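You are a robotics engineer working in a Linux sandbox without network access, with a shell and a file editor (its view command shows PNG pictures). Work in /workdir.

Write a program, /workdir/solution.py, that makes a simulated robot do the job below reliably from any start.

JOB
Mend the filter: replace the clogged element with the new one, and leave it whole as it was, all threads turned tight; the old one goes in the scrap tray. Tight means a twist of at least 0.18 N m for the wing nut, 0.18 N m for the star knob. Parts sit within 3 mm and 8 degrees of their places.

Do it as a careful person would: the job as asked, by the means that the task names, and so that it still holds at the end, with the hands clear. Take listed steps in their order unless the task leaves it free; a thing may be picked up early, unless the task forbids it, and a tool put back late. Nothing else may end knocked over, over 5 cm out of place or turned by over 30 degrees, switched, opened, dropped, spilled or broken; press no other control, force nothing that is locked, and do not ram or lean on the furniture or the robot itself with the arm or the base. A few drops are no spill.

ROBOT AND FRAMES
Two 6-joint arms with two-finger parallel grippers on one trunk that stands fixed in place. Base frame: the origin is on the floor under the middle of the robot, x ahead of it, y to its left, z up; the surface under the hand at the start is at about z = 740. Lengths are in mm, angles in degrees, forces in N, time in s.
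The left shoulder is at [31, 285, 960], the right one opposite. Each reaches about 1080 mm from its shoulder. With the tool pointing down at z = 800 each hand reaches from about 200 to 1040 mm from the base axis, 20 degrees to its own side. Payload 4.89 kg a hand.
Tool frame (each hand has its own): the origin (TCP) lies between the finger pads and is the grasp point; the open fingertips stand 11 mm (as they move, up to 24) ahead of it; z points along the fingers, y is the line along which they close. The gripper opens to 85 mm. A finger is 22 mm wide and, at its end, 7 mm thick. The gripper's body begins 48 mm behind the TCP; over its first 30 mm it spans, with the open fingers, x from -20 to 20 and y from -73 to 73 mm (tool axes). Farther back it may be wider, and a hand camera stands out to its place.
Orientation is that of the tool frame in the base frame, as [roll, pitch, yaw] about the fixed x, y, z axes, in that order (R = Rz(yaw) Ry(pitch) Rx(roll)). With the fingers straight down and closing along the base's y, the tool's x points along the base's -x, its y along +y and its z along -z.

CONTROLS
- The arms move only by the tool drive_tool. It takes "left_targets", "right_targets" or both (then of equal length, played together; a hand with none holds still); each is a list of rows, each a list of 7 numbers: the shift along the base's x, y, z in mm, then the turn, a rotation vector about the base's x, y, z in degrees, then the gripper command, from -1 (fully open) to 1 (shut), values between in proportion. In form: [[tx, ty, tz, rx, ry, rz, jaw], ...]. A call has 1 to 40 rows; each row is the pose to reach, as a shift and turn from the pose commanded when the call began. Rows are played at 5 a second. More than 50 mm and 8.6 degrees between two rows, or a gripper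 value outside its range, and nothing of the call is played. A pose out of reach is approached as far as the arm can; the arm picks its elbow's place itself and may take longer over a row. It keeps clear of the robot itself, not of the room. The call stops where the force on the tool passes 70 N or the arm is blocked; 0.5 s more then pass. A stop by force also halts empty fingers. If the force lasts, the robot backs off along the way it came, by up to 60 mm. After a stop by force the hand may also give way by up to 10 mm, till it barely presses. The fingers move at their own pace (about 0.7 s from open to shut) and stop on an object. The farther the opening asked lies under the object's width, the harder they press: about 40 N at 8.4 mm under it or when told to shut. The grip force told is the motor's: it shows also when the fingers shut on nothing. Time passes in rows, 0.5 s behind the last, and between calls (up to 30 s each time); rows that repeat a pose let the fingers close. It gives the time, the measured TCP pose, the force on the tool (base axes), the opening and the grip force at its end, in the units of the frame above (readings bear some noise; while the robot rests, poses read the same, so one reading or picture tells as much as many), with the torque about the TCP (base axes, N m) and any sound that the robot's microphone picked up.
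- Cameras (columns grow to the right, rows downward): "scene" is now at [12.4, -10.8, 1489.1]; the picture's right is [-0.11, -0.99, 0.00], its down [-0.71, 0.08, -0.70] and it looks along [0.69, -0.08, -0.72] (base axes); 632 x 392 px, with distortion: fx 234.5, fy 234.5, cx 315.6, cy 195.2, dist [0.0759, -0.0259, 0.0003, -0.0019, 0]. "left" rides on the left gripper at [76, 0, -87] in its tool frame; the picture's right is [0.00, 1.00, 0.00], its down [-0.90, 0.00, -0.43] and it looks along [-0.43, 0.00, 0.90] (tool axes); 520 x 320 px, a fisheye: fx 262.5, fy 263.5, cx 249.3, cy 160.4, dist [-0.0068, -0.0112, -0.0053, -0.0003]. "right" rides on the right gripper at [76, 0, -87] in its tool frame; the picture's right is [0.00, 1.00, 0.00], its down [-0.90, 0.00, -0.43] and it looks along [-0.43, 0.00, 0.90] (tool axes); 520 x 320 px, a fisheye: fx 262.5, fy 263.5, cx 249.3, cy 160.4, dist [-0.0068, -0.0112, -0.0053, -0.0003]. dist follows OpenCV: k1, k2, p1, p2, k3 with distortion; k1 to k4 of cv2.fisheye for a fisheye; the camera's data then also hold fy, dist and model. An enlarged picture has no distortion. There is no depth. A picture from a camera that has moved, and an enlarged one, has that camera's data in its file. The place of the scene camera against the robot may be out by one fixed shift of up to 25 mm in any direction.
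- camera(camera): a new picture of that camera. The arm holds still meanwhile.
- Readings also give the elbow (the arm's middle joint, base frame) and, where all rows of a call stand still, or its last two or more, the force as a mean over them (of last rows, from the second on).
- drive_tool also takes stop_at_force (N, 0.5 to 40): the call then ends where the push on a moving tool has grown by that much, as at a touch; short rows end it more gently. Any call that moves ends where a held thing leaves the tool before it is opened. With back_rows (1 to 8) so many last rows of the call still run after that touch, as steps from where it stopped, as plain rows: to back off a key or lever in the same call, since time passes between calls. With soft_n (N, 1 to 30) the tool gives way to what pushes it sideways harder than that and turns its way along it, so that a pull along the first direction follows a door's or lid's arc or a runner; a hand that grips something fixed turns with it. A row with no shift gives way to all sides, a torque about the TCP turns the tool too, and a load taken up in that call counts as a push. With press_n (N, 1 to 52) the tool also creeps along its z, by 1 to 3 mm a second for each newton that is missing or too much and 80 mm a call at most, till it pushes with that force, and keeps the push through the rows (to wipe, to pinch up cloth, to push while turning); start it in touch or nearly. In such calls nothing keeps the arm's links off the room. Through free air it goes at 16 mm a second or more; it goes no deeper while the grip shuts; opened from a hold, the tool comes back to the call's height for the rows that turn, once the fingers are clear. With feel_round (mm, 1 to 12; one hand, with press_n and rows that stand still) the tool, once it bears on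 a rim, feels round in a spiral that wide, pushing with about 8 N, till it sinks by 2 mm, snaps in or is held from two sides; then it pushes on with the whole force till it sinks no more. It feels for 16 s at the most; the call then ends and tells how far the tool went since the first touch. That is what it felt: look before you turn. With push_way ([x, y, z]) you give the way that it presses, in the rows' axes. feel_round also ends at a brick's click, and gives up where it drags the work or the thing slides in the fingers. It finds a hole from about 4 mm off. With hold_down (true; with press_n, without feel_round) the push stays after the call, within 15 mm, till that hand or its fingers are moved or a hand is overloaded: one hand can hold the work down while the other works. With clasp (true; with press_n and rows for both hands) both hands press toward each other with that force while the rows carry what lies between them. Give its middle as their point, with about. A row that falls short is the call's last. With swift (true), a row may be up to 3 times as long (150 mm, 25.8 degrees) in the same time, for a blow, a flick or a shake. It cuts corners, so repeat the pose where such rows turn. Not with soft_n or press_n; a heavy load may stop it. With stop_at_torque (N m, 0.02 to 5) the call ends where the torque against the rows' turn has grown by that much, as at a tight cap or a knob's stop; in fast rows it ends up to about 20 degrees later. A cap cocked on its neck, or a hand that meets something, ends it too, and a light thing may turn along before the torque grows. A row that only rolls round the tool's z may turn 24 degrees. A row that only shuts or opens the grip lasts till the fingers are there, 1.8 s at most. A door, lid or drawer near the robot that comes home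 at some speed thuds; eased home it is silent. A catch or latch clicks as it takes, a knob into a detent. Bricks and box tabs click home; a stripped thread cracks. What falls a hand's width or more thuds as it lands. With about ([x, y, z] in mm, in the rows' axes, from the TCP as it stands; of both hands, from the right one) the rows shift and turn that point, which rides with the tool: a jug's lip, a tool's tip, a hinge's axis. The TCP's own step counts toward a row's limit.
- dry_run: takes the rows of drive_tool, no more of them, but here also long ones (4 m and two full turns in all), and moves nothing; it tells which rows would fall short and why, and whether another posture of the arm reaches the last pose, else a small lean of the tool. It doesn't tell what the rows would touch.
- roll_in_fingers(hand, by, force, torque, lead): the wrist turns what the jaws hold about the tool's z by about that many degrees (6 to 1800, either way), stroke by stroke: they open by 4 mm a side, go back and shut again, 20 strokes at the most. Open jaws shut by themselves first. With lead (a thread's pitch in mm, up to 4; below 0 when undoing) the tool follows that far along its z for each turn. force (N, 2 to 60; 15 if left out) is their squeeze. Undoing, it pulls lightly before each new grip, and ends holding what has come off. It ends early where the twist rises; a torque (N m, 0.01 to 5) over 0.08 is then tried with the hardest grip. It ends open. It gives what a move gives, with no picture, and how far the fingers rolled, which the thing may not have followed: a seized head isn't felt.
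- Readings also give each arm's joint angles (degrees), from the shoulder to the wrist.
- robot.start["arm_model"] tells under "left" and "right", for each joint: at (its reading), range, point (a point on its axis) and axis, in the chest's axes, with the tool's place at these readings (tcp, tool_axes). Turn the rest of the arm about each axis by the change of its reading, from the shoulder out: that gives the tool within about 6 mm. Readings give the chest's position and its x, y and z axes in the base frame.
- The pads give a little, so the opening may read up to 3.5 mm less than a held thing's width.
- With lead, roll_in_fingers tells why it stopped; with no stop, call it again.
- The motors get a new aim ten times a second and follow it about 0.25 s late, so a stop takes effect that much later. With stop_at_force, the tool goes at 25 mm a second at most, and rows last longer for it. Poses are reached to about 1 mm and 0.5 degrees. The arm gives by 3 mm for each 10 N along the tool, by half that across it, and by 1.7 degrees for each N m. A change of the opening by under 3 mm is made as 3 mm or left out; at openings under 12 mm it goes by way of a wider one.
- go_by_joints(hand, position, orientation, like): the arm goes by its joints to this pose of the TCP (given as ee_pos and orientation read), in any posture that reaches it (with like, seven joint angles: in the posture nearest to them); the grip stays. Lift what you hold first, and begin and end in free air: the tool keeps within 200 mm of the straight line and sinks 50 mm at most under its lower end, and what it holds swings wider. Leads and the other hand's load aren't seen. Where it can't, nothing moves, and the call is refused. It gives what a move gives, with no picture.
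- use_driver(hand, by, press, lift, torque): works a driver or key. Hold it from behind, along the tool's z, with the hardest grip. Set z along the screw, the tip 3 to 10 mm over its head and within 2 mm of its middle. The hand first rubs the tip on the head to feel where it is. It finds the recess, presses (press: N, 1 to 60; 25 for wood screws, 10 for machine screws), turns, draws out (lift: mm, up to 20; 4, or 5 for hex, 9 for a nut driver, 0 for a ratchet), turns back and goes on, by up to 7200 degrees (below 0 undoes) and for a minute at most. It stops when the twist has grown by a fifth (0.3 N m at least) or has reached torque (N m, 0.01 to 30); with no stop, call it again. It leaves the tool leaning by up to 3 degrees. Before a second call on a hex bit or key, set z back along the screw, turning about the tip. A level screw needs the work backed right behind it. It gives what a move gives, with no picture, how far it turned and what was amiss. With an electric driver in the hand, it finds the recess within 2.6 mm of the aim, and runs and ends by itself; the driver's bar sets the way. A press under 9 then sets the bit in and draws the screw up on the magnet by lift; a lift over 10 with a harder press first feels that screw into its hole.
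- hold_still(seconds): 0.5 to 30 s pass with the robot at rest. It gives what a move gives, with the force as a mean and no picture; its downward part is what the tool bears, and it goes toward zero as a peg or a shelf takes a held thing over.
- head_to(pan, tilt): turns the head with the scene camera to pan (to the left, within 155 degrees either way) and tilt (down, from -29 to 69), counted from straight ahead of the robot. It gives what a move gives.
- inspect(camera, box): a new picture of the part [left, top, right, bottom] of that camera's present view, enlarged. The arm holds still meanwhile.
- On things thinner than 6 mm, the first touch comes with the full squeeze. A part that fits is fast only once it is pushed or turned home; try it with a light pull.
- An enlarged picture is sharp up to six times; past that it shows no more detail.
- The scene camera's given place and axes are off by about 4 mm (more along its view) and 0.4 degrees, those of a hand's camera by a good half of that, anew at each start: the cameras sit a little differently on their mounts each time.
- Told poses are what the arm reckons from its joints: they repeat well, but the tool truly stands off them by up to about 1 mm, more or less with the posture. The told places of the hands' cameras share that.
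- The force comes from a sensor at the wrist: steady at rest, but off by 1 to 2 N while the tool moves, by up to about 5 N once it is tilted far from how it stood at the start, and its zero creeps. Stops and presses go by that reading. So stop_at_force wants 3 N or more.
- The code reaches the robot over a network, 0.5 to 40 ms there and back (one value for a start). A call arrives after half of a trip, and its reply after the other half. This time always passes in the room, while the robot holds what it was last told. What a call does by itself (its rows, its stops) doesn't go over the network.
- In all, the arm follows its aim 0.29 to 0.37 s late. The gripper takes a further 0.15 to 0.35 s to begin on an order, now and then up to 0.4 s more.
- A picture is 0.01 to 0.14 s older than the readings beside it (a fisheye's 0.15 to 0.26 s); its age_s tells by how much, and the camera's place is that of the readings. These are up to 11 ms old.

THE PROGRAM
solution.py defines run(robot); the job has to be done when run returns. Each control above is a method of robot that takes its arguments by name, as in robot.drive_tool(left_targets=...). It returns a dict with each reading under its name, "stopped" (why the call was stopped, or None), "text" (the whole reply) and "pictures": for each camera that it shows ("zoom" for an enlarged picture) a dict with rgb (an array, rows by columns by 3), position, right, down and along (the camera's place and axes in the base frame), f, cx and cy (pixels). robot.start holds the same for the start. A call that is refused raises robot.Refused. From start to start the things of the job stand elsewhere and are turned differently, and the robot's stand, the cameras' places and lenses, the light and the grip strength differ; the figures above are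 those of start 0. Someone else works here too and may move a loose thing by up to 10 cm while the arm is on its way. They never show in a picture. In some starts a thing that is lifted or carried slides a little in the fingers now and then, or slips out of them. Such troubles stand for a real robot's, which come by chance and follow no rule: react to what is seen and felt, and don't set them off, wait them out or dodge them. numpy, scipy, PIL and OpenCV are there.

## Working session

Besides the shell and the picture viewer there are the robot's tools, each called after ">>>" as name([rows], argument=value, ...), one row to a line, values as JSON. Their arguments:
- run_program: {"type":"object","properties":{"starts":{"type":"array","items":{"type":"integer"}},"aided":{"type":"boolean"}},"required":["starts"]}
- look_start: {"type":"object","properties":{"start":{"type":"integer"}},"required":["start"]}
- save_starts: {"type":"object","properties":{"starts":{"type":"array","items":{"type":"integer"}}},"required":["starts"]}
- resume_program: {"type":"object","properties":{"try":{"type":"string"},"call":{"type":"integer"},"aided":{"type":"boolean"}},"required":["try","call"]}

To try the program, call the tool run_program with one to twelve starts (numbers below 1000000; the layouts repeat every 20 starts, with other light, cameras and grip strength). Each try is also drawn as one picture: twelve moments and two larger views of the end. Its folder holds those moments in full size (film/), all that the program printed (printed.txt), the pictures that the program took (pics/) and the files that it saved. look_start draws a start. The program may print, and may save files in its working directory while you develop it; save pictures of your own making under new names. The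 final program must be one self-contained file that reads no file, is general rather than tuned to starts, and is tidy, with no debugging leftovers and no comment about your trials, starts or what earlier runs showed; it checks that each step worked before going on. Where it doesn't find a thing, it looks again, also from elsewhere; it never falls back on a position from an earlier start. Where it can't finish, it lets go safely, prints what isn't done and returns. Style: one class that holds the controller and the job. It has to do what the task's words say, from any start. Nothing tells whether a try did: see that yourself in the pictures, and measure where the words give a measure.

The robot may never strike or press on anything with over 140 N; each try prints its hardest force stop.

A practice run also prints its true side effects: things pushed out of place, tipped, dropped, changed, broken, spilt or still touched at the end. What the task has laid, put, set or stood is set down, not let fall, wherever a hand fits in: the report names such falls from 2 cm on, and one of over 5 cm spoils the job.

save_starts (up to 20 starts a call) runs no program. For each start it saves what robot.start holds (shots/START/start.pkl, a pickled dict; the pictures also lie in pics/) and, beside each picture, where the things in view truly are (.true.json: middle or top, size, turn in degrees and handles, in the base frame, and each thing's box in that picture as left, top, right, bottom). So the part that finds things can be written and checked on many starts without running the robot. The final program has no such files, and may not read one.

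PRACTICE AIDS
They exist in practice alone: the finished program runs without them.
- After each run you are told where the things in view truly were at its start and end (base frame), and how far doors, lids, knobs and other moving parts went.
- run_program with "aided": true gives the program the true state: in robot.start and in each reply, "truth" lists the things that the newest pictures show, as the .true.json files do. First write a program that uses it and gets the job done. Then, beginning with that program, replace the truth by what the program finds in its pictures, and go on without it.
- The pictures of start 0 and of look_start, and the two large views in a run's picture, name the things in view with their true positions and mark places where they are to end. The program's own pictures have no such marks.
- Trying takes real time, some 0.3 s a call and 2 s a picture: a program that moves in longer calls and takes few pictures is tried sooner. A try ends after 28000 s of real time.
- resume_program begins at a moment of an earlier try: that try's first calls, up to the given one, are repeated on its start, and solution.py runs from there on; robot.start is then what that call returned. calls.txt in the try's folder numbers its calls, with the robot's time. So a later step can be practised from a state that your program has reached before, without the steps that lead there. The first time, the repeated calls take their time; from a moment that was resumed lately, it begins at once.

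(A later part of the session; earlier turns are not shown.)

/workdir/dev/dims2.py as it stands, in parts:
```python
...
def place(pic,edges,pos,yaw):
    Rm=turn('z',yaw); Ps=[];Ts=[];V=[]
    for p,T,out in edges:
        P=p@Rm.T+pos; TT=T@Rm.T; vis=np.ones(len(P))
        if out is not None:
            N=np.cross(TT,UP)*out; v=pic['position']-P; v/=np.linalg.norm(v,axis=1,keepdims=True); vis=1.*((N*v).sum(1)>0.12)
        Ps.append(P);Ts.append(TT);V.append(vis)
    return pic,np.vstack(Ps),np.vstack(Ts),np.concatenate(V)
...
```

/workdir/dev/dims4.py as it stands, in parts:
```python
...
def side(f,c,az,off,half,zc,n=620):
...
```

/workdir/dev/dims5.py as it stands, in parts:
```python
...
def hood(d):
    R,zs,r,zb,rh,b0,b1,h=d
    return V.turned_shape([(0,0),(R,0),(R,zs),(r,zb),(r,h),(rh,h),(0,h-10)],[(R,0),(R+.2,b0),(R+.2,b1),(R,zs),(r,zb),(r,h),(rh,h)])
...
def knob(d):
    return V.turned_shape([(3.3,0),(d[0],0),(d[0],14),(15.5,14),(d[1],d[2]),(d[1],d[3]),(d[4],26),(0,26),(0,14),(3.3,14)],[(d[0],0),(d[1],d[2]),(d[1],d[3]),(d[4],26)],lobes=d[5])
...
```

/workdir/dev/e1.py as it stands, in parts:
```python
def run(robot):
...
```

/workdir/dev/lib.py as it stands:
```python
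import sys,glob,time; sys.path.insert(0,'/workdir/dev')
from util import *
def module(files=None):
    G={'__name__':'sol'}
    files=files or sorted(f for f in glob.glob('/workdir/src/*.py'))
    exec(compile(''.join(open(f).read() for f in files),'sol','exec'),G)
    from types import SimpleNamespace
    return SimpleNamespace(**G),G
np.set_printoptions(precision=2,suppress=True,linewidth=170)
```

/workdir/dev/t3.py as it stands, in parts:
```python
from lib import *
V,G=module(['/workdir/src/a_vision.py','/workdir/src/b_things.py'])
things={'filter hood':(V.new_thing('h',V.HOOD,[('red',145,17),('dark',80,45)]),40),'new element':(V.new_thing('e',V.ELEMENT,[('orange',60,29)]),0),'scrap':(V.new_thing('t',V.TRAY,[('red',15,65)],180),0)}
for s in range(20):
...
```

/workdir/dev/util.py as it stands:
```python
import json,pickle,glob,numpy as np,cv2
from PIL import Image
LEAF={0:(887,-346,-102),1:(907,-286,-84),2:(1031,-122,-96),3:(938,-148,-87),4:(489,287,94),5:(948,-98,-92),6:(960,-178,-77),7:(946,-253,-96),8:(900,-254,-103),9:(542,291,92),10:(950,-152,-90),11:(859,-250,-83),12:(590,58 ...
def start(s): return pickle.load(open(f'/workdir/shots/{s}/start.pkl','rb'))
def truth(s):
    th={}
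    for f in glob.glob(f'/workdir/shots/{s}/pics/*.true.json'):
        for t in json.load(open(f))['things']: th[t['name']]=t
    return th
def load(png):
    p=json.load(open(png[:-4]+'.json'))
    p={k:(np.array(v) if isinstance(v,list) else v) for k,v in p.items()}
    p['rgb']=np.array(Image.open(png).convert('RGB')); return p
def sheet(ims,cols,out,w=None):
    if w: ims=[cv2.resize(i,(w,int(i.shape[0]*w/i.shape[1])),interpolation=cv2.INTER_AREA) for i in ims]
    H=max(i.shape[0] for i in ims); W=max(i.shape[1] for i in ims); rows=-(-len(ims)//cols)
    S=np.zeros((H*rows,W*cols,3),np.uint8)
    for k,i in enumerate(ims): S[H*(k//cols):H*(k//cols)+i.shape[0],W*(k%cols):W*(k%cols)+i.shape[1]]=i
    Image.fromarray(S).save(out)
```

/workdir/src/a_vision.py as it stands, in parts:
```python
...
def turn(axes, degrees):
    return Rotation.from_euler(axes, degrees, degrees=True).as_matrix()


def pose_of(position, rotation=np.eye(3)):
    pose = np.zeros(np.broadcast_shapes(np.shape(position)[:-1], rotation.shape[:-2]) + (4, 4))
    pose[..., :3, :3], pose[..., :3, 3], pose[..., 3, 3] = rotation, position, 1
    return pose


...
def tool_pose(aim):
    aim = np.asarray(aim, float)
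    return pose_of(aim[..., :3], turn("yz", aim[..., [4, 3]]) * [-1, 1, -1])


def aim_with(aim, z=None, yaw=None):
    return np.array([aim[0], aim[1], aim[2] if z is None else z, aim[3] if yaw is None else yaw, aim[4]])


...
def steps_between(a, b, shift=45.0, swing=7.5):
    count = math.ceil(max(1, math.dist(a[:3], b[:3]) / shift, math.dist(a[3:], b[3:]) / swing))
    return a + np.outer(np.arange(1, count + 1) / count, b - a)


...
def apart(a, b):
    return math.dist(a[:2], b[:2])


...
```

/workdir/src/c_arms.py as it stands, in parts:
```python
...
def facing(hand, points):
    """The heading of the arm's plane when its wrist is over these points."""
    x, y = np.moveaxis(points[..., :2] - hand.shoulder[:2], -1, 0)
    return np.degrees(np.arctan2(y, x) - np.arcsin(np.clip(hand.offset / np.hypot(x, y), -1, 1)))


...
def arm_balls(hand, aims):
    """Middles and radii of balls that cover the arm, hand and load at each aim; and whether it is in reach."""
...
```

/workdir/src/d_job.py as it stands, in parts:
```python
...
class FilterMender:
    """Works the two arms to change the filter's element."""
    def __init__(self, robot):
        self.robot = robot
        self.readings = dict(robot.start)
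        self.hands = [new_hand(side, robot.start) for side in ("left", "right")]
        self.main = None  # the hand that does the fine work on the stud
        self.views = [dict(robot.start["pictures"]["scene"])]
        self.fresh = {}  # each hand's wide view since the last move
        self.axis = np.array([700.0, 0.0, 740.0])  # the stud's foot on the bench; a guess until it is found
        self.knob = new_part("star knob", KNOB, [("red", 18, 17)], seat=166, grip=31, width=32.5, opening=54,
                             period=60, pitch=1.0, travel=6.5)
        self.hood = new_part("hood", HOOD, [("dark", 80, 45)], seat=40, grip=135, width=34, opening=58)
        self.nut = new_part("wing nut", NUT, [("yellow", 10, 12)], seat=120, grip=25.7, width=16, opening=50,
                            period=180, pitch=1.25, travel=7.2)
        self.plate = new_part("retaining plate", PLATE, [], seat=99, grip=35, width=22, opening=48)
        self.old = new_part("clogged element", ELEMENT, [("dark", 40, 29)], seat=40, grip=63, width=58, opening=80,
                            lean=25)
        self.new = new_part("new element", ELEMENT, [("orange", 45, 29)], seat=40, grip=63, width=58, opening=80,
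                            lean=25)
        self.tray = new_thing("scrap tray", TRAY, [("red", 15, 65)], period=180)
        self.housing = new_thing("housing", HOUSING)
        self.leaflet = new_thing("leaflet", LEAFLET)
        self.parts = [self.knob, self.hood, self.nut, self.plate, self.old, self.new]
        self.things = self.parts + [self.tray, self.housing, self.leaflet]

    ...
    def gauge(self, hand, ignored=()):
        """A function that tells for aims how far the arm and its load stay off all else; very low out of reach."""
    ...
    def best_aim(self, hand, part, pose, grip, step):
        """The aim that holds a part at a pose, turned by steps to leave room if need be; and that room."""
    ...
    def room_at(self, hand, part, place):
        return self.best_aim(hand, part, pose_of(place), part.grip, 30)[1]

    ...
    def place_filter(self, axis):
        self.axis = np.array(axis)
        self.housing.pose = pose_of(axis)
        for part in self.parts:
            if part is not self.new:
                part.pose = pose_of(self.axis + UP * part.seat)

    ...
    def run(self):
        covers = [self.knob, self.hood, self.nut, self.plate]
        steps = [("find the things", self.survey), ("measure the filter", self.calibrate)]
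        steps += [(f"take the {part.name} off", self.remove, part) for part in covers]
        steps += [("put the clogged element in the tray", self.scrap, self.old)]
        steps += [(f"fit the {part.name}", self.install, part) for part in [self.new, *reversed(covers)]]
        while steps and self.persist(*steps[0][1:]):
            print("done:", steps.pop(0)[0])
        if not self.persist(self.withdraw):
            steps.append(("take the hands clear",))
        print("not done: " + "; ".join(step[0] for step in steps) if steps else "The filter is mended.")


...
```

```bash
cd /workdir && cat > dev/t4.py <<'E'
from lib import *
V,G=module(['/workdir/src/%s.py'%n for n in ('a_vision','b_things','c_arms','d_job')])
L=dict(LEAF); L.update({12:(594,495,89),13:(986,-149,-88),16:(954,-299,-106),17:(930,-181,-86),19:(936,-295,-100)})
class R: 
    class Refused(Exception): pass
class F(V.FilterMender):
    def setup(s,n):
        s.T=truth(n); s.n=n; s.log=[]; s.minroom=99; s.rows=0
    def tool(s,h): return V.tool_pose(h.aim)
    def play(s,h,aims,openings=None,**g):
        aims=np.array(aims); ok=V.arm_balls(h,aims)[2]; s.rows+=len(aims)
        if not ok.all(): s.log.append('UNREACH')
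        h.aim=aims[-1]; h.opening=np.broadcast_to(h.opening if openings is None else openings,len(aims))[-1]; return False
    def move(s,h,c):
        if len(c)>1:
            w=[h.aim,*c]; a=np.concatenate([V.steps_between(a,b,10,5) for a,b in zip(w,w[1:])]); r=s.gauge(h)(a)
            if len(c)>3 or r.min()<8: s.log.append(f'via{len(c)}:{r.min():.0f}')
        V.FilterMender.move(s,h,c)
    def survey(s):
        T=s.T; s.place_filter([*T['filter hood']['centre'][:2],740.]); x,y,a=L[s.n]
        s.leaflet.pose=V.pose_of([x,y,740],V.turn('z',a)); s.new.pose=V.pose_of([*T['new element']['centre'][:2],740]); s.tray.pose=V.pose_of([*T['scrap']['top'][:2],740],V.turn('z',90))
        work=[(s.knob,s.knob.pose),(s.hood,s.hood.pose),(s.new,s.new.pose)]
        s.main=max(s.hands,key=lambda h:sum(s.room_at(h,p,q[:3,3])>0 for p,q in work)-V.apart(h.shoulder,s.new.pose[:3,3])/2000)
    def calibrate(s): pass
    def search(s,*a): pass
    def examine(s,*a): pass
    def check_grip(s,*a): pass
    def holds(s,*a): return True
    def touch_down(s,h,z,b): h.aim=V.aim_with(h.aim,z); return True
    def unscrew(s,h,p,z): h.aim=V.aim_with(h.aim,yaw=V.facing(h,h.aim)+V.ROLL)
    def screw(s,h,p,*a): h.aim=V.aim_with(h.aim,yaw=V.facing(h,h.aim)-V.ROLL); p.pose=V.pose_of(s.axis+V.UP*p.seat)
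    def put(s,h,place):
        p=h.load; a,r=s.best_aim(h,p,V.pose_of(place),h.grip,15)
        s.log.append(f"{h.side[0]}:{p.name.split()[0][:4]}>{tuple(np.int32(place[:2]-s.axis[:2]).tolist())}y{a[3]:.0f}r{r:.0f}"); V.FilterMender.put(s,h,place)
    def grasp(s,h,p):
        a,r=s.best_aim(h,p,p.pose,p.grip,p.period or 15)
        if r<45 or p.shape is V.ELEMENT: s.log.append(f"[{p.name[:4]} y{a[3]:.0f} r{r:.0f}]")
        return V.FilterMender.grasp(s,h,p)
for n in map(int,sys.argv[1:]) if sys.argv[1:] else range(20):
    r=R(); r.start=start(n); f=F(r); f.setup(n); t=time.time()
    G['print']=lambda *a: f.log.append(' '.join(map(str,a)).upper()) if a[0] not in('done:','The filter is mended.') else None
    f.run(); print(n,f.rows,round(time.time()-t,1),' '.join(f.log),flush=True)
E
cd dev && python3 t4.py
```

```text
0 429 25.5 r:star>(-128, 153)y0r72 r:hood>(-226, 39)y0r84 r:wing>(-100, -173)y0r70 r:reta>(147, 176)y0r73 [clog y0 r76] r:clog>(80, 360)y-60r94 TROUBLE: THE RIGHT HAND HAS NO CLEAR WAY r:clog>(80, 360)y-60r94 TROUBLE: THE RIGHT HAND HAS NO CLEAR WAY r:clog>(80, 360)y-60r94 TROUBLE: THE RIGHT HAND HAS NO CLEAR WAY r:clog>(80, 360)y-60r94 TROUBLE: THE RIGHT HAND HAS NO CLEAR WAY r:clog>(80, 360)y-60r94 TROUBLE: THE RIGHT HAND HAS NO CLEAR WAY r:clog>(80, 360)y-60r94 TROUBLE: THE RIGHT HAND HAS NO CLEAR WAY r:clog>(80, 360)y-60r94 TROUBLE: THE RIGHT HAND HAS NO CLEAR WAY r:clog>(-199, -114)y0r59 NOT DONE: PUT THE CLOGGED ELEMENT IN THE TRAY; FIT THE NEW ELEMENT; FIT THE RETAINING PLATE; FIT THE WING NUT; FIT THE HOOD; FIT THE STAR KNOB
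1 383 46.6 r:star>(-153, 128)y0r76 r:hood>(-230, 0)y0r83 r:wing>(-128, -153)y0r73 r:reta>(-34, 196)y0r55 [clog y0 r93] r:clog>(80, 360)y-75r73 TROUBLE: THE RIGHT HAND HAS NO CLEAR WAY r:clog>(80, 360)y-75r73 TROUBLE: THE RIGHT HAND HAS NO CLEAR WAY r:clog>(80, 360)y-75r73 TROUBLE: THE RIGHT HAND HAS NO CLEAR WAY r:clog>(80, 360)y-75r73 TROUBLE: THE RIGHT HAND HAS NO CLEAR WAY r:clog>(80, 360)y-75r73 TROUBLE: THE RIGHT HAND HAS NO CLEAR WAY r:clog>(80, 360)y-75r73 TROUBLE: THE RIGHT HAND HAS NO CLEAR WAY r:clog>(80, 360)y-75r73 TROUBLE: THE RIGHT HAND HAS NO CLEAR WAY r:clog>(147, 176)y-60r70 TROUBLE: THE RIGHT HAND HAS NO CLEAR WAY r:clog>(147, 176)y-60r70 TROUBLE: THE RIGHT HAND HAS NO CLEAR WAY r:clog>(147, 176)y-60r70 TROUBLE: THE RIGHT HAND HAS NO CLEAR WAY r:clog>(147, 176)y-60r70 TROUBLE: THE RIGHT HAND HAS NO CLEAR WAY r:clog>(147, 176)y-60r70 TROUBLE: THE RIGHT HAND HAS NO CLEAR WAY r:clog>(147, 176)y-60r70 TROUBLE: THE RIGHT HAND HAS NO CLEAR WAY r:clog>(147, 176)y-60r70 TROUBLE: THE RIGHT HAND HAS NO CLEAR WAY NOT DONE: PUT THE CLOGGED ELEMENT IN THE TRAY; FIT THE NEW ELEMENT; FIT THE RETAINING PLATE; FIT THE WING NUT; FIT THE HOOD; FIT THE STAR KNOB; TAKE THE HANDS CLEAR
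2 857 6.4 l:star>(-68, 187)y0r66 l:hood>(-216, -78)y0r83 l:wing>(-187, 68)y15r51 l:reta>(-115, -199)y0r57 [clog y15 r157] l:clog>(80, 360)y15r178 via4:12 [new  y135 r50] via4:46 l:new>(0, 0)y135r121 l:reta>(0, 0)y0r147 [wing y15 r45] via4:35 l:wing>(0, 0)y0r161 l:hood>(0, 0)y0r137 l:star>(0, 0)y0r392
3 387 47.9 r:star>(-173, 99)y0r79 r:hood>(-115, -199)y0r83 r:wing>(-196, -34)y0r80 via4:34 r:reta>(-78, 216)y0r72 [clog y0 r107] r:clog>(80, 360)y-105r55 TROUBLE: THE RIGHT HAND HAS NO CLEAR WAY r:clog>(80, 360)y-105r55 TROUBLE: THE RIGHT HAND HAS NO CLEAR WAY r:clog>(80, 360)y-105r55 TROUBLE: THE RIGHT HAND HAS NO CLEAR WAY r:clog>(80, 360)y-105r55 TROUBLE: THE RIGHT HAND HAS NO CLEAR WAY r:clog>(80, 360)y-105r55 TROUBLE: THE RIGHT HAND HAS NO CLEAR WAY r:clog>(80, 360)y-105r55 TROUBLE: THE RIGHT HAND HAS NO CLEAR WAY r:clog>(80, 360)y-105r55 TROUBLE: THE RIGHT HAND HAS NO CLEAR WAY r:clog>(147, 176)y-60r56 TROUBLE: THE RIGHT HAND HAS NO CLEAR WAY r:clog>(147, 176)y-60r56 TROUBLE: THE RIGHT HAND HAS NO CLEAR WAY r:clog>(147, 176)y-60r56 TROUBLE: THE RIGHT HAND HAS NO CLEAR WAY r:clog>(147, 176)y-60r56 TROUBLE: THE RIGHT HAND HAS NO CLEAR WAY r:clog>(147, 176)y-60r56 TROUBLE: THE RIGHT HAND HAS NO CLEAR WAY r:clog>(147, 176)y-60r56 TROUBLE: THE RIGHT HAND HAS NO CLEAR WAY r:clog>(147, 176)y-60r56 TROUBLE: THE RIGHT HAND HAS NO CLEAR WAY NOT DONE: PUT THE CLOGGED ELEMENT IN THE TRAY; FIT THE NEW ELEMENT; FIT THE RETAINING PLATE; FIT THE WING NUT; FIT THE HOOD; FIT THE STAR KNOB; TAKE THE HANDS CLEAR
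4 20 3.6 TROUBLE: THE LEFT HAND HAS NO CLEAR WAY TROUBLE: THE LEFT HAND HAS NO CLEAR WAY TROUBLE: THE LEFT HAND HAS NO CLEAR WAY TROUBLE: THE LEFT HAND HAS NO CLEAR WAY TROUBLE: THE LEFT HAND HAS NO CLEAR WAY TROUBLE: THE LEFT HAND HAS NO CLEAR WAY TROUBLE: THE LEFT HAND HAS NO CLEAR WAY NOT DONE: TAKE THE STAR KNOB OFF; TAKE THE HOOD OFF; TAKE THE WING NUT OFF; TAKE THE RETAINING PLATE OFF; PUT THE CLOGGED ELEMENT IN THE TRAY; FIT THE NEW ELEMENT; FIT THE RETAINING PLATE; FIT THE WING NUT; FIT THE HOOD; FIT THE STAR KNOB
5 453 7.7 r:star>(-200, 0)y0r79 r:hood>(-176, -147)y0r83 r:wing>(68, -187)y0r65 r:reta>(-176, 147)y0r95 [clog y45 r33] l:clog>(80, 360)y0r450 [new  y0 r95] TROUBLE: THE LEFT HAND HAS NO CLEAR WAY [new  y0 r89] TROUBLE: THE LEFT HAND HAS NO CLEAR WAY [new  y0 r89] TROUBLE: THE LEFT HAND HAS NO CLEAR WAY [new  y0 r89] TROUBLE: THE LEFT HAND HAS NO CLEAR WAY [new  y0 r89] TROUBLE: THE LEFT HAND HAS NO CLEAR WAY [new  y0 r89] TROUBLE: THE LEFT HAND HAS NO CLEAR WAY [new  y0 r89] TROUBLE: THE LEFT HAND HAS NO CLEAR WAY TROUBLE: THE LEFT HAND HAS NO CLEAR WAY TROUBLE: THE LEFT HAND HAS NO CLEAR WAY TROUBLE: THE LEFT HAND HAS NO CLEAR WAY TROUBLE: THE LEFT HAND HAS NO CLEAR WAY TROUBLE: THE LEFT HAND HAS NO CLEAR WAY TROUBLE: THE LEFT HAND HAS NO CLEAR WAY TROUBLE: THE LEFT HAND HAS NO CLEAR WAY NOT DONE: FIT THE NEW ELEMENT; FIT THE RETAINING PLATE; FIT THE WING NUT; FIT THE HOOD; FIT THE STAR KNOB; TAKE THE HANDS CLEAR
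6 386 47.6 r:star>(-200, 0)y0r79 r:hood>(-115, -199)y0r83 r:wing>(-153, 128)y0r77 r:reta>(-34, 196)y0r52 [clog y-15 r99] r:clog>(147, 176)y-105r31 TROUBLE: THE RIGHT HAND HAS NO CLEAR WAY r:clog>(147, 176)y-105r31 TROUBLE: THE RIGHT HAND HAS NO CLEAR WAY r:clog>(147, 176)y-105r31 TROUBLE: THE RIGHT HAND HAS NO CLEAR WAY r:clog>(147, 176)y-105r31 TROUBLE: THE RIGHT HAND HAS NO CLEAR WAY r:clog>(147, 176)y-105r31 TROUBLE: THE RIGHT HAND HAS NO CLEAR WAY r:clog>(147, 176)y-105r31 TROUBLE: THE RIGHT HAND HAS NO CLEAR WAY r:clog>(147, 176)y-105r31 TROUBLE: THE RIGHT HAND HAS NO CLEAR WAY r:clog>(147, 176)y-105r31 TROUBLE: THE RIGHT HAND HAS NO CLEAR WAY r:clog>(147, 176)y-105r31 TROUBLE: THE RIGHT HAND HAS NO CLEAR WAY r:clog>(147, 176)y-105r31 TROUBLE: THE RIGHT HAND HAS NO CLEAR WAY r:clog>(147, 176)y-105r31 TROUBLE: THE RIGHT HAND HAS NO CLEAR WAY r:clog>(147, 176)y-105r31 TROUBLE: THE RIGHT HAND HAS NO CLEAR WAY r:clog>(147, 176)y-105r31 TROUBLE: THE RIGHT HAND HAS NO CLEAR WAY r:clog>(147, 176)y-105r31 TROUBLE: THE RIGHT HAND HAS NO CLEAR WAY NOT DONE: PUT THE CLOGGED ELEMENT IN THE TRAY; FIT THE NEW ELEMENT; FIT THE RETAINING PLATE; FIT THE WING NUT; FIT THE HOOD; FIT THE STAR KNOB; TAKE THE HANDS CLEAR
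7 848 5.9 r:star>(-153, 128)y0r76 r:hood>(-230, 0)y0r83 r:wing>(68, -187)y-15r52 r:reta>(-176, -147)y0r56 [clog y0 r142] r:clog>(80, 360)y-90r70 via4:12 [new  y0 r87] via4:49 r:new>(0, 0)y0r142 r:reta>(0, 0)y0r142 r:wing>(0, 0)y0r157 r:hood>(0, 0)y0r137 r:star>(0, 0)y0r406
8 388 45.1 r:star>(-128, 153)y0r72 r:hood>(-226, 39)y0r84 r:wing>(34, -196)y0r64 r:reta>(-115, -199)y0r70 [clog y0 r156] r:clog>(80, 360)y-60r94 TROUBLE: THE RIGHT HAND HAS NO CLEAR WAY r:clog>(80, 360)y-60r94 TROUBLE: THE RIGHT HAND HAS NO CLEAR WAY r:clog>(80, 360)y-60r94 TROUBLE: THE RIGHT HAND HAS NO CLEAR WAY r:clog>(80, 360)y-60r94 TROUBLE: THE RIGHT HAND HAS NO CLEAR WAY r:clog>(80, 360)y-60r94 TROUBLE: THE RIGHT HAND HAS NO CLEAR WAY r:clog>(80, 360)y-60r94 TROUBLE: THE RIGHT HAND HAS NO CLEAR WAY r:clog>(80, 360)y-60r94 TROUBLE: THE RIGHT HAND HAS NO CLEAR WAY r:clog>(147, 176)y-45r57 TROUBLE: THE RIGHT HAND HAS NO CLEAR WAY r:clog>(147, 176)y-45r57 TROUBLE: THE RIGHT HAND HAS NO CLEAR WAY r:clog>(147, 176)y-45r57 TROUBLE: THE RIGHT HAND HAS NO CLEAR WAY r:clog>(147, 176)y-45r57 TROUBLE: THE RIGHT HAND HAS NO CLEAR WAY r:clog>(147, 176)y-45r57 TROUBLE: THE RIGHT HAND HAS NO CLEAR WAY r:clog>(147, 176)y-45r57 TROUBLE: THE RIGHT HAND HAS NO CLEAR WAY r:clog>(147, 176)y-45r57 TROUBLE: THE RIGHT HAND HAS NO CLEAR WAY NOT DONE: PUT THE CLOGGED ELEMENT IN THE TRAY; FIT THE NEW ELEMENT; FIT THE RETAINING PLATE; FIT THE WING NUT; FIT THE HOOD; FIT THE STAR KNOB; TAKE THE HANDS CLEAR
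9 22 2.4 TROUBLE: THE LEFT HAND HAS NO CLEAR WAY TROUBLE: THE LEFT HAND HAS NO CLEAR WAY TROUBLE: THE LEFT HAND HAS NO CLEAR WAY TROUBLE: THE LEFT HAND HAS NO CLEAR WAY TROUBLE: THE LEFT HAND HAS NO CLEAR WAY TROUBLE: THE LEFT HAND HAS NO CLEAR WAY TROUBLE: THE LEFT HAND HAS NO CLEAR WAY NOT DONE: TAKE THE STAR KNOB OFF; TAKE THE HOOD OFF; TAKE THE WING NUT OFF; TAKE THE RETAINING PLATE OFF; PUT THE CLOGGED ELEMENT IN THE TRAY; FIT THE NEW ELEMENT; FIT THE RETAINING PLATE; FIT THE WING NUT; FIT THE HOOD; FIT THE STAR KNOB
10 421 34.3 r:star>(0, -200)y0r64 r:hood>(-216, 78)y0r83 r:wing>(-187, -68)y-15r51 r:reta>(-114, 199)y0r57 [clog y0 r157] r:clog>(147, 176)y-75r76 TROUBLE: THE RIGHT HAND HAS NO CLEAR WAY r:clog>(147, 176)y-75r76 TROUBLE: THE RIGHT HAND HAS NO CLEAR WAY r:clog>(147, 176)y-75r76 TROUBLE: THE RIGHT HAND HAS NO CLEAR WAY r:clog>(147, 176)y-75r76 TROUBLE: THE RIGHT HAND HAS NO CLEAR WAY r:clog>(147, 176)y-75r76 TROUBLE: THE RIGHT HAND HAS NO CLEAR WAY r:clog>(147, 176)y-75r76 TROUBLE: THE RIGHT HAND HAS NO CLEAR WAY r:clog>(147, 176)y-75r76 TROUBLE: THE RIGHT HAND HAS NO CLEAR WAY r:clog>(128, -153)y-15r50 TROUBLE: THE RIGHT HAND HAS NO CLEAR WAY TROUBLE: THE RIGHT HAND HAS NO CLEAR WAY TROUBLE: THE RIGHT HAND HAS NO CLEAR WAY TROUBLE: THE RIGHT HAND HAS NO CLEAR WAY TROUBLE: THE RIGHT HAND HAS NO CLEAR WAY TROUBLE: THE RIGHT HAND HAS NO CLEAR WAY TROUBLE: THE RIGHT HAND HAS NO CLEAR WAY NOT DONE: PUT THE CLOGGED ELEMENT IN THE TRAY; FIT THE NEW ELEMENT; FIT THE RETAINING PLATE; FIT THE WING NUT; FIT THE HOOD; FIT THE STAR KNOB; TAKE THE HANDS CLEAR
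11 446 8.2 r:star>(-196, 34)y0r80 r:hood>(-199, -114)y0r83 r:wing>(-128, 153)y0r73 r:reta>(34, -196)y0r49 [clog y60 r53] l:clog>(80, 360)y0r450 [new  y0 r79] TROUBLE: THE LEFT HAND HAS NO CLEAR WAY [new  y0 r76] TROUBLE: THE LEFT HAND HAS NO CLEAR WAY [new  y0 r76] TROUBLE: THE LEFT HAND HAS NO CLEAR WAY [new  y0 r76] TROUBLE: THE LEFT HAND HAS NO CLEAR WAY [new  y0 r76] TROUBLE: THE LEFT HAND HAS NO CLEAR WAY [new  y0 r76] TROUBLE: THE LEFT HAND HAS NO CLEAR WAY [new  y0 r76] TROUBLE: THE LEFT HAND HAS NO CLEAR WAY TROUBLE: THE LEFT HAND HAS NO CLEAR WAY TROUBLE: THE LEFT HAND HAS NO CLEAR WAY TROUBLE: THE LEFT HAND HAS NO CLEAR WAY TROUBLE: THE LEFT HAND HAS NO CLEAR WAY TROUBLE: THE LEFT HAND HAS NO CLEAR WAY TROUBLE: THE LEFT HAND HAS NO CLEAR WAY TROUBLE: THE LEFT HAND HAS NO CLEAR WAY NOT DONE: FIT THE NEW ELEMENT; FIT THE RETAINING PLATE; FIT THE WING NUT; FIT THE HOOD; FIT THE STAR KNOB; TAKE THE HANDS CLEAR
12 22 2.9 TROUBLE: THE LEFT HAND HAS NO CLEAR WAY TROUBLE: THE LEFT HAND HAS NO CLEAR WAY TROUBLE: THE LEFT HAND HAS NO CLEAR WAY TROUBLE: THE LEFT HAND HAS NO CLEAR WAY TROUBLE: THE LEFT HAND HAS NO CLEAR WAY TROUBLE: THE LEFT HAND HAS NO CLEAR WAY TROUBLE: THE LEFT HAND HAS NO CLEAR WAY NOT DONE: TAKE THE STAR KNOB OFF; TAKE THE HOOD OFF; TAKE THE WING NUT OFF; TAKE THE RETAINING PLATE OFF; PUT THE CLOGGED ELEMENT IN THE TRAY; FIT THE NEW ELEMENT; FIT THE RETAINING PLATE; FIT THE WING NUT; FIT THE HOOD; FIT THE STAR KNOB
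13 299 21.4 r:star>(-196, -34)y0r80 r:hood>(-78, -216)y0r83 r:wing>(-173, 99)y0r80 r:reta>(-78, 216)y0r75 TROUBLE: THE RIGHT HAND HAS NO CLEAR WAY r:reta>(-78, 216)y0r75 TROUBLE: THE RIGHT HAND HAS NO CLEAR WAY r:reta>(-78, 216)y0r75 TROUBLE: THE RIGHT HAND HAS NO CLEAR WAY r:reta>(-78, 216)y0r75 TROUBLE: THE RIGHT HAND HAS NO CLEAR WAY r:reta>(-78, 216)y0r75 TROUBLE: THE RIGHT HAND HAS NO CLEAR WAY r:reta>(-78, 216)y0r75 TROUBLE: THE RIGHT HAND HAS NO CLEAR WAY r:reta>(-78, 216)y0r75 TROUBLE: THE RIGHT HAND HAS NO CLEAR WAY r:reta>(-78, 216)y0r75 TROUBLE: THE RIGHT HAND HAS NO CLEAR WAY r:reta>(-78, 216)y0r75 TROUBLE: THE RIGHT HAND HAS NO CLEAR WAY r:reta>(-78, 216)y0r75 TROUBLE: THE RIGHT HAND HAS NO CLEAR WAY r:reta>(-78, 216)y0r75 TROUBLE: THE RIGHT HAND HAS NO CLEAR WAY r:reta>(-78, 216)y0r75 TROUBLE: THE RIGHT HAND HAS NO CLEAR WAY r:reta>(-78, 216)y0r75 TROUBLE: THE RIGHT HAND HAS NO CLEAR WAY r:reta>(-78, 216)y0r75 TROUBLE: THE RIGHT HAND HAS NO CLEAR WAY NOT DONE: TAKE THE RETAINING PLATE OFF; PUT THE CLOGGED ELEMENT IN THE TRAY; FIT THE NEW ELEMENT; FIT THE RETAINING PLATE; FIT THE WING NUT; FIT THE HOOD; FIT THE STAR KNOB; TAKE THE HANDS CLEAR
14 20 2.4 TROUBLE: THE LEFT HAND HAS NO CLEAR WAY TROUBLE: THE LEFT HAND HAS NO CLEAR WAY TROUBLE: THE LEFT HAND HAS NO CLEAR WAY TROUBLE: THE LEFT HAND HAS NO CLEAR WAY TROUBLE: THE LEFT HAND HAS NO CLEAR WAY TROUBLE: THE LEFT HAND HAS NO CLEAR WAY TROUBLE: THE LEFT HAND HAS NO CLEAR WAY NOT DONE: TAKE THE STAR KNOB OFF; TAKE THE HOOD OFF; TAKE THE WING NUT OFF; TAKE THE RETAINING PLATE OFF; PUT THE CLOGGED ELEMENT IN THE TRAY; FIT THE NEW ELEMENT; FIT THE RETAINING PLATE; FIT THE WING NUT; FIT THE HOOD; FIT THE STAR KNOB
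15 431 19.9 r:star>(-128, 153)y0r72 r:hood>(-226, 39)y0r84 r:wing>(-100, -173)y0r70 r:reta>(147, 176)y0r73 [clog y0 r66] r:clog>(80, 360)y-60r94 TROUBLE: THE RIGHT HAND HAS NO CLEAR WAY r:clog>(80, 360)y-60r94 TROUBLE: THE RIGHT HAND HAS NO CLEAR WAY r:clog>(80, 360)y-60r94 TROUBLE: THE RIGHT HAND HAS NO CLEAR WAY r:clog>(80, 360)y-60r94 TROUBLE: THE RIGHT HAND HAS NO CLEAR WAY r:clog>(80, 360)y-60r94 TROUBLE: THE RIGHT HAND HAS NO CLEAR WAY r:clog>(80, 360)y-60r94 TROUBLE: THE RIGHT HAND HAS NO CLEAR WAY r:clog>(80, 360)y-60r94 TROUBLE: THE RIGHT HAND HAS NO CLEAR WAY r:clog>(-199, -114)y0r59 NOT DONE: PUT THE CLOGGED ELEMENT IN THE TRAY; FIT THE NEW ELEMENT; FIT THE RETAINING PLATE; FIT THE WING NUT; FIT THE HOOD; FIT THE STAR KNOB
16 465 5.2 [star y0 r12] r:star>(0, -200)y0r64 r:hood>(-216, 78)y0r83 r:wing>(-187, -68)y-15r51 r:reta>(147, -176)y0r86 [clog y45 r56] l:clog>(80, 360)y0r450 [new  y15 r50] TROUBLE: THE LEFT HAND HAS NO CLEAR WAY [new  y15 r50] TROUBLE: THE LEFT HAND HAS NO CLEAR WAY [new  y15 r50] TROUBLE: THE LEFT HAND HAS NO CLEAR WAY [new  y15 r50] TROUBLE: THE LEFT HAND HAS NO CLEAR WAY [new  y15 r50] TROUBLE: THE LEFT HAND HAS NO CLEAR WAY [new  y15 r50] TROUBLE: THE LEFT HAND HAS NO CLEAR WAY [new  y15 r50] TROUBLE: THE LEFT HAND HAS NO CLEAR WAY TROUBLE: THE LEFT HAND HAS NO CLEAR WAY TROUBLE: THE LEFT HAND HAS NO CLEAR WAY TROUBLE: THE LEFT HAND HAS NO CLEAR WAY TROUBLE: THE LEFT HAND HAS NO CLEAR WAY TROUBLE: THE LEFT HAND HAS NO CLEAR WAY TROUBLE: THE LEFT HAND HAS NO CLEAR WAY TROUBLE: THE LEFT HAND HAS NO CLEAR WAY NOT DONE: FIT THE NEW ELEMENT; FIT THE RETAINING PLATE; FIT THE WING NUT; FIT THE HOOD; FIT THE STAR KNOB; TAKE THE HANDS CLEAR
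17 459 12.1 r:star>(-68, -187)y0r56 r:hood>(-216, 78)y0r83 r:wing>(-187, -68)y-15r51 r:reta>(-115, 199)y0r57 [clog y-15 r73] r:clog>(68, 187)y-75r49 via4:12 [clog y-75 r48] TROUBLE: THERE IS NO ROOM TO SET THE CLOGGED ELEMENT DOWN TROUBLE: THERE IS NO ROOM TO SET THE CLOGGED ELEMENT DOWN TROUBLE: THERE IS NO ROOM TO SET THE CLOGGED ELEMENT DOWN TROUBLE: THERE IS NO ROOM TO SET THE CLOGGED ELEMENT DOWN TROUBLE: THERE IS NO ROOM TO SET THE CLOGGED ELEMENT DOWN TROUBLE: THERE IS NO ROOM TO SET THE CLOGGED ELEMENT DOWN TROUBLE: THERE IS NO ROOM TO SET THE CLOGGED ELEMENT DOWN r:clog>(68, 187)y-75r49 TROUBLE: THE RIGHT HAND HAS NO CLEAR WAY TROUBLE: THE RIGHT HAND HAS NO CLEAR WAY TROUBLE: THE RIGHT HAND HAS NO CLEAR WAY TROUBLE: THE RIGHT HAND HAS NO CLEAR WAY TROUBLE: THE RIGHT HAND HAS NO CLEAR WAY TROUBLE: THE RIGHT HAND HAS NO CLEAR WAY TROUBLE: THE RIGHT HAND HAS NO CLEAR WAY NOT DONE: PUT THE CLOGGED ELEMENT IN THE TRAY; FIT THE NEW ELEMENT; FIT THE RETAINING PLATE; FIT THE WING NUT; FIT THE HOOD; FIT THE STAR KNOB; TAKE THE HANDS CLEAR
18 19 3.0 TROUBLE: THE LEFT HAND HAS NO CLEAR WAY TROUBLE: THE LEFT HAND HAS NO CLEAR WAY TROUBLE: THE LEFT HAND HAS NO CLEAR WAY TROUBLE: THE LEFT HAND HAS NO CLEAR WAY TROUBLE: THE LEFT HAND HAS NO CLEAR WAY TROUBLE: THE LEFT HAND HAS NO CLEAR WAY TROUBLE: THE LEFT HAND HAS NO CLEAR WAY NOT DONE: TAKE THE STAR KNOB OFF; TAKE THE HOOD OFF; TAKE THE WING NUT OFF; TAKE THE RETAINING PLATE OFF; PUT THE CLOGGED ELEMENT IN THE TRAY; FIT THE NEW ELEMENT; FIT THE RETAINING PLATE; FIT THE WING NUT; FIT THE HOOD; FIT THE STAR KNOB
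19 23 1.5 TROUBLE: THE RIGHT HAND HAS NO CLEAR WAY TROUBLE: THE RIGHT HAND HAS NO CLEAR WAY TROUBLE: THE RIGHT HAND HAS NO CLEAR WAY TROUBLE: THE RIGHT HAND HAS NO CLEAR WAY TROUBLE: THE RIGHT HAND HAS NO CLEAR WAY TROUBLE: THE RIGHT HAND HAS NO CLEAR WAY TROUBLE: THE RIGHT HAND HAS NO CLEAR WAY NOT DONE: TAKE THE STAR KNOB OFF; TAKE THE HOOD OFF; TAKE THE WING NUT OFF; TAKE THE RETAINING PLATE OFF; PUT THE CLOGGED ELEMENT IN THE TRAY; FIT THE NEW ELEMENT; FIT THE RETAINING PLATE; FIT THE WING NUT; FIT THE HOOD; FIT THE STAR KNOB
```

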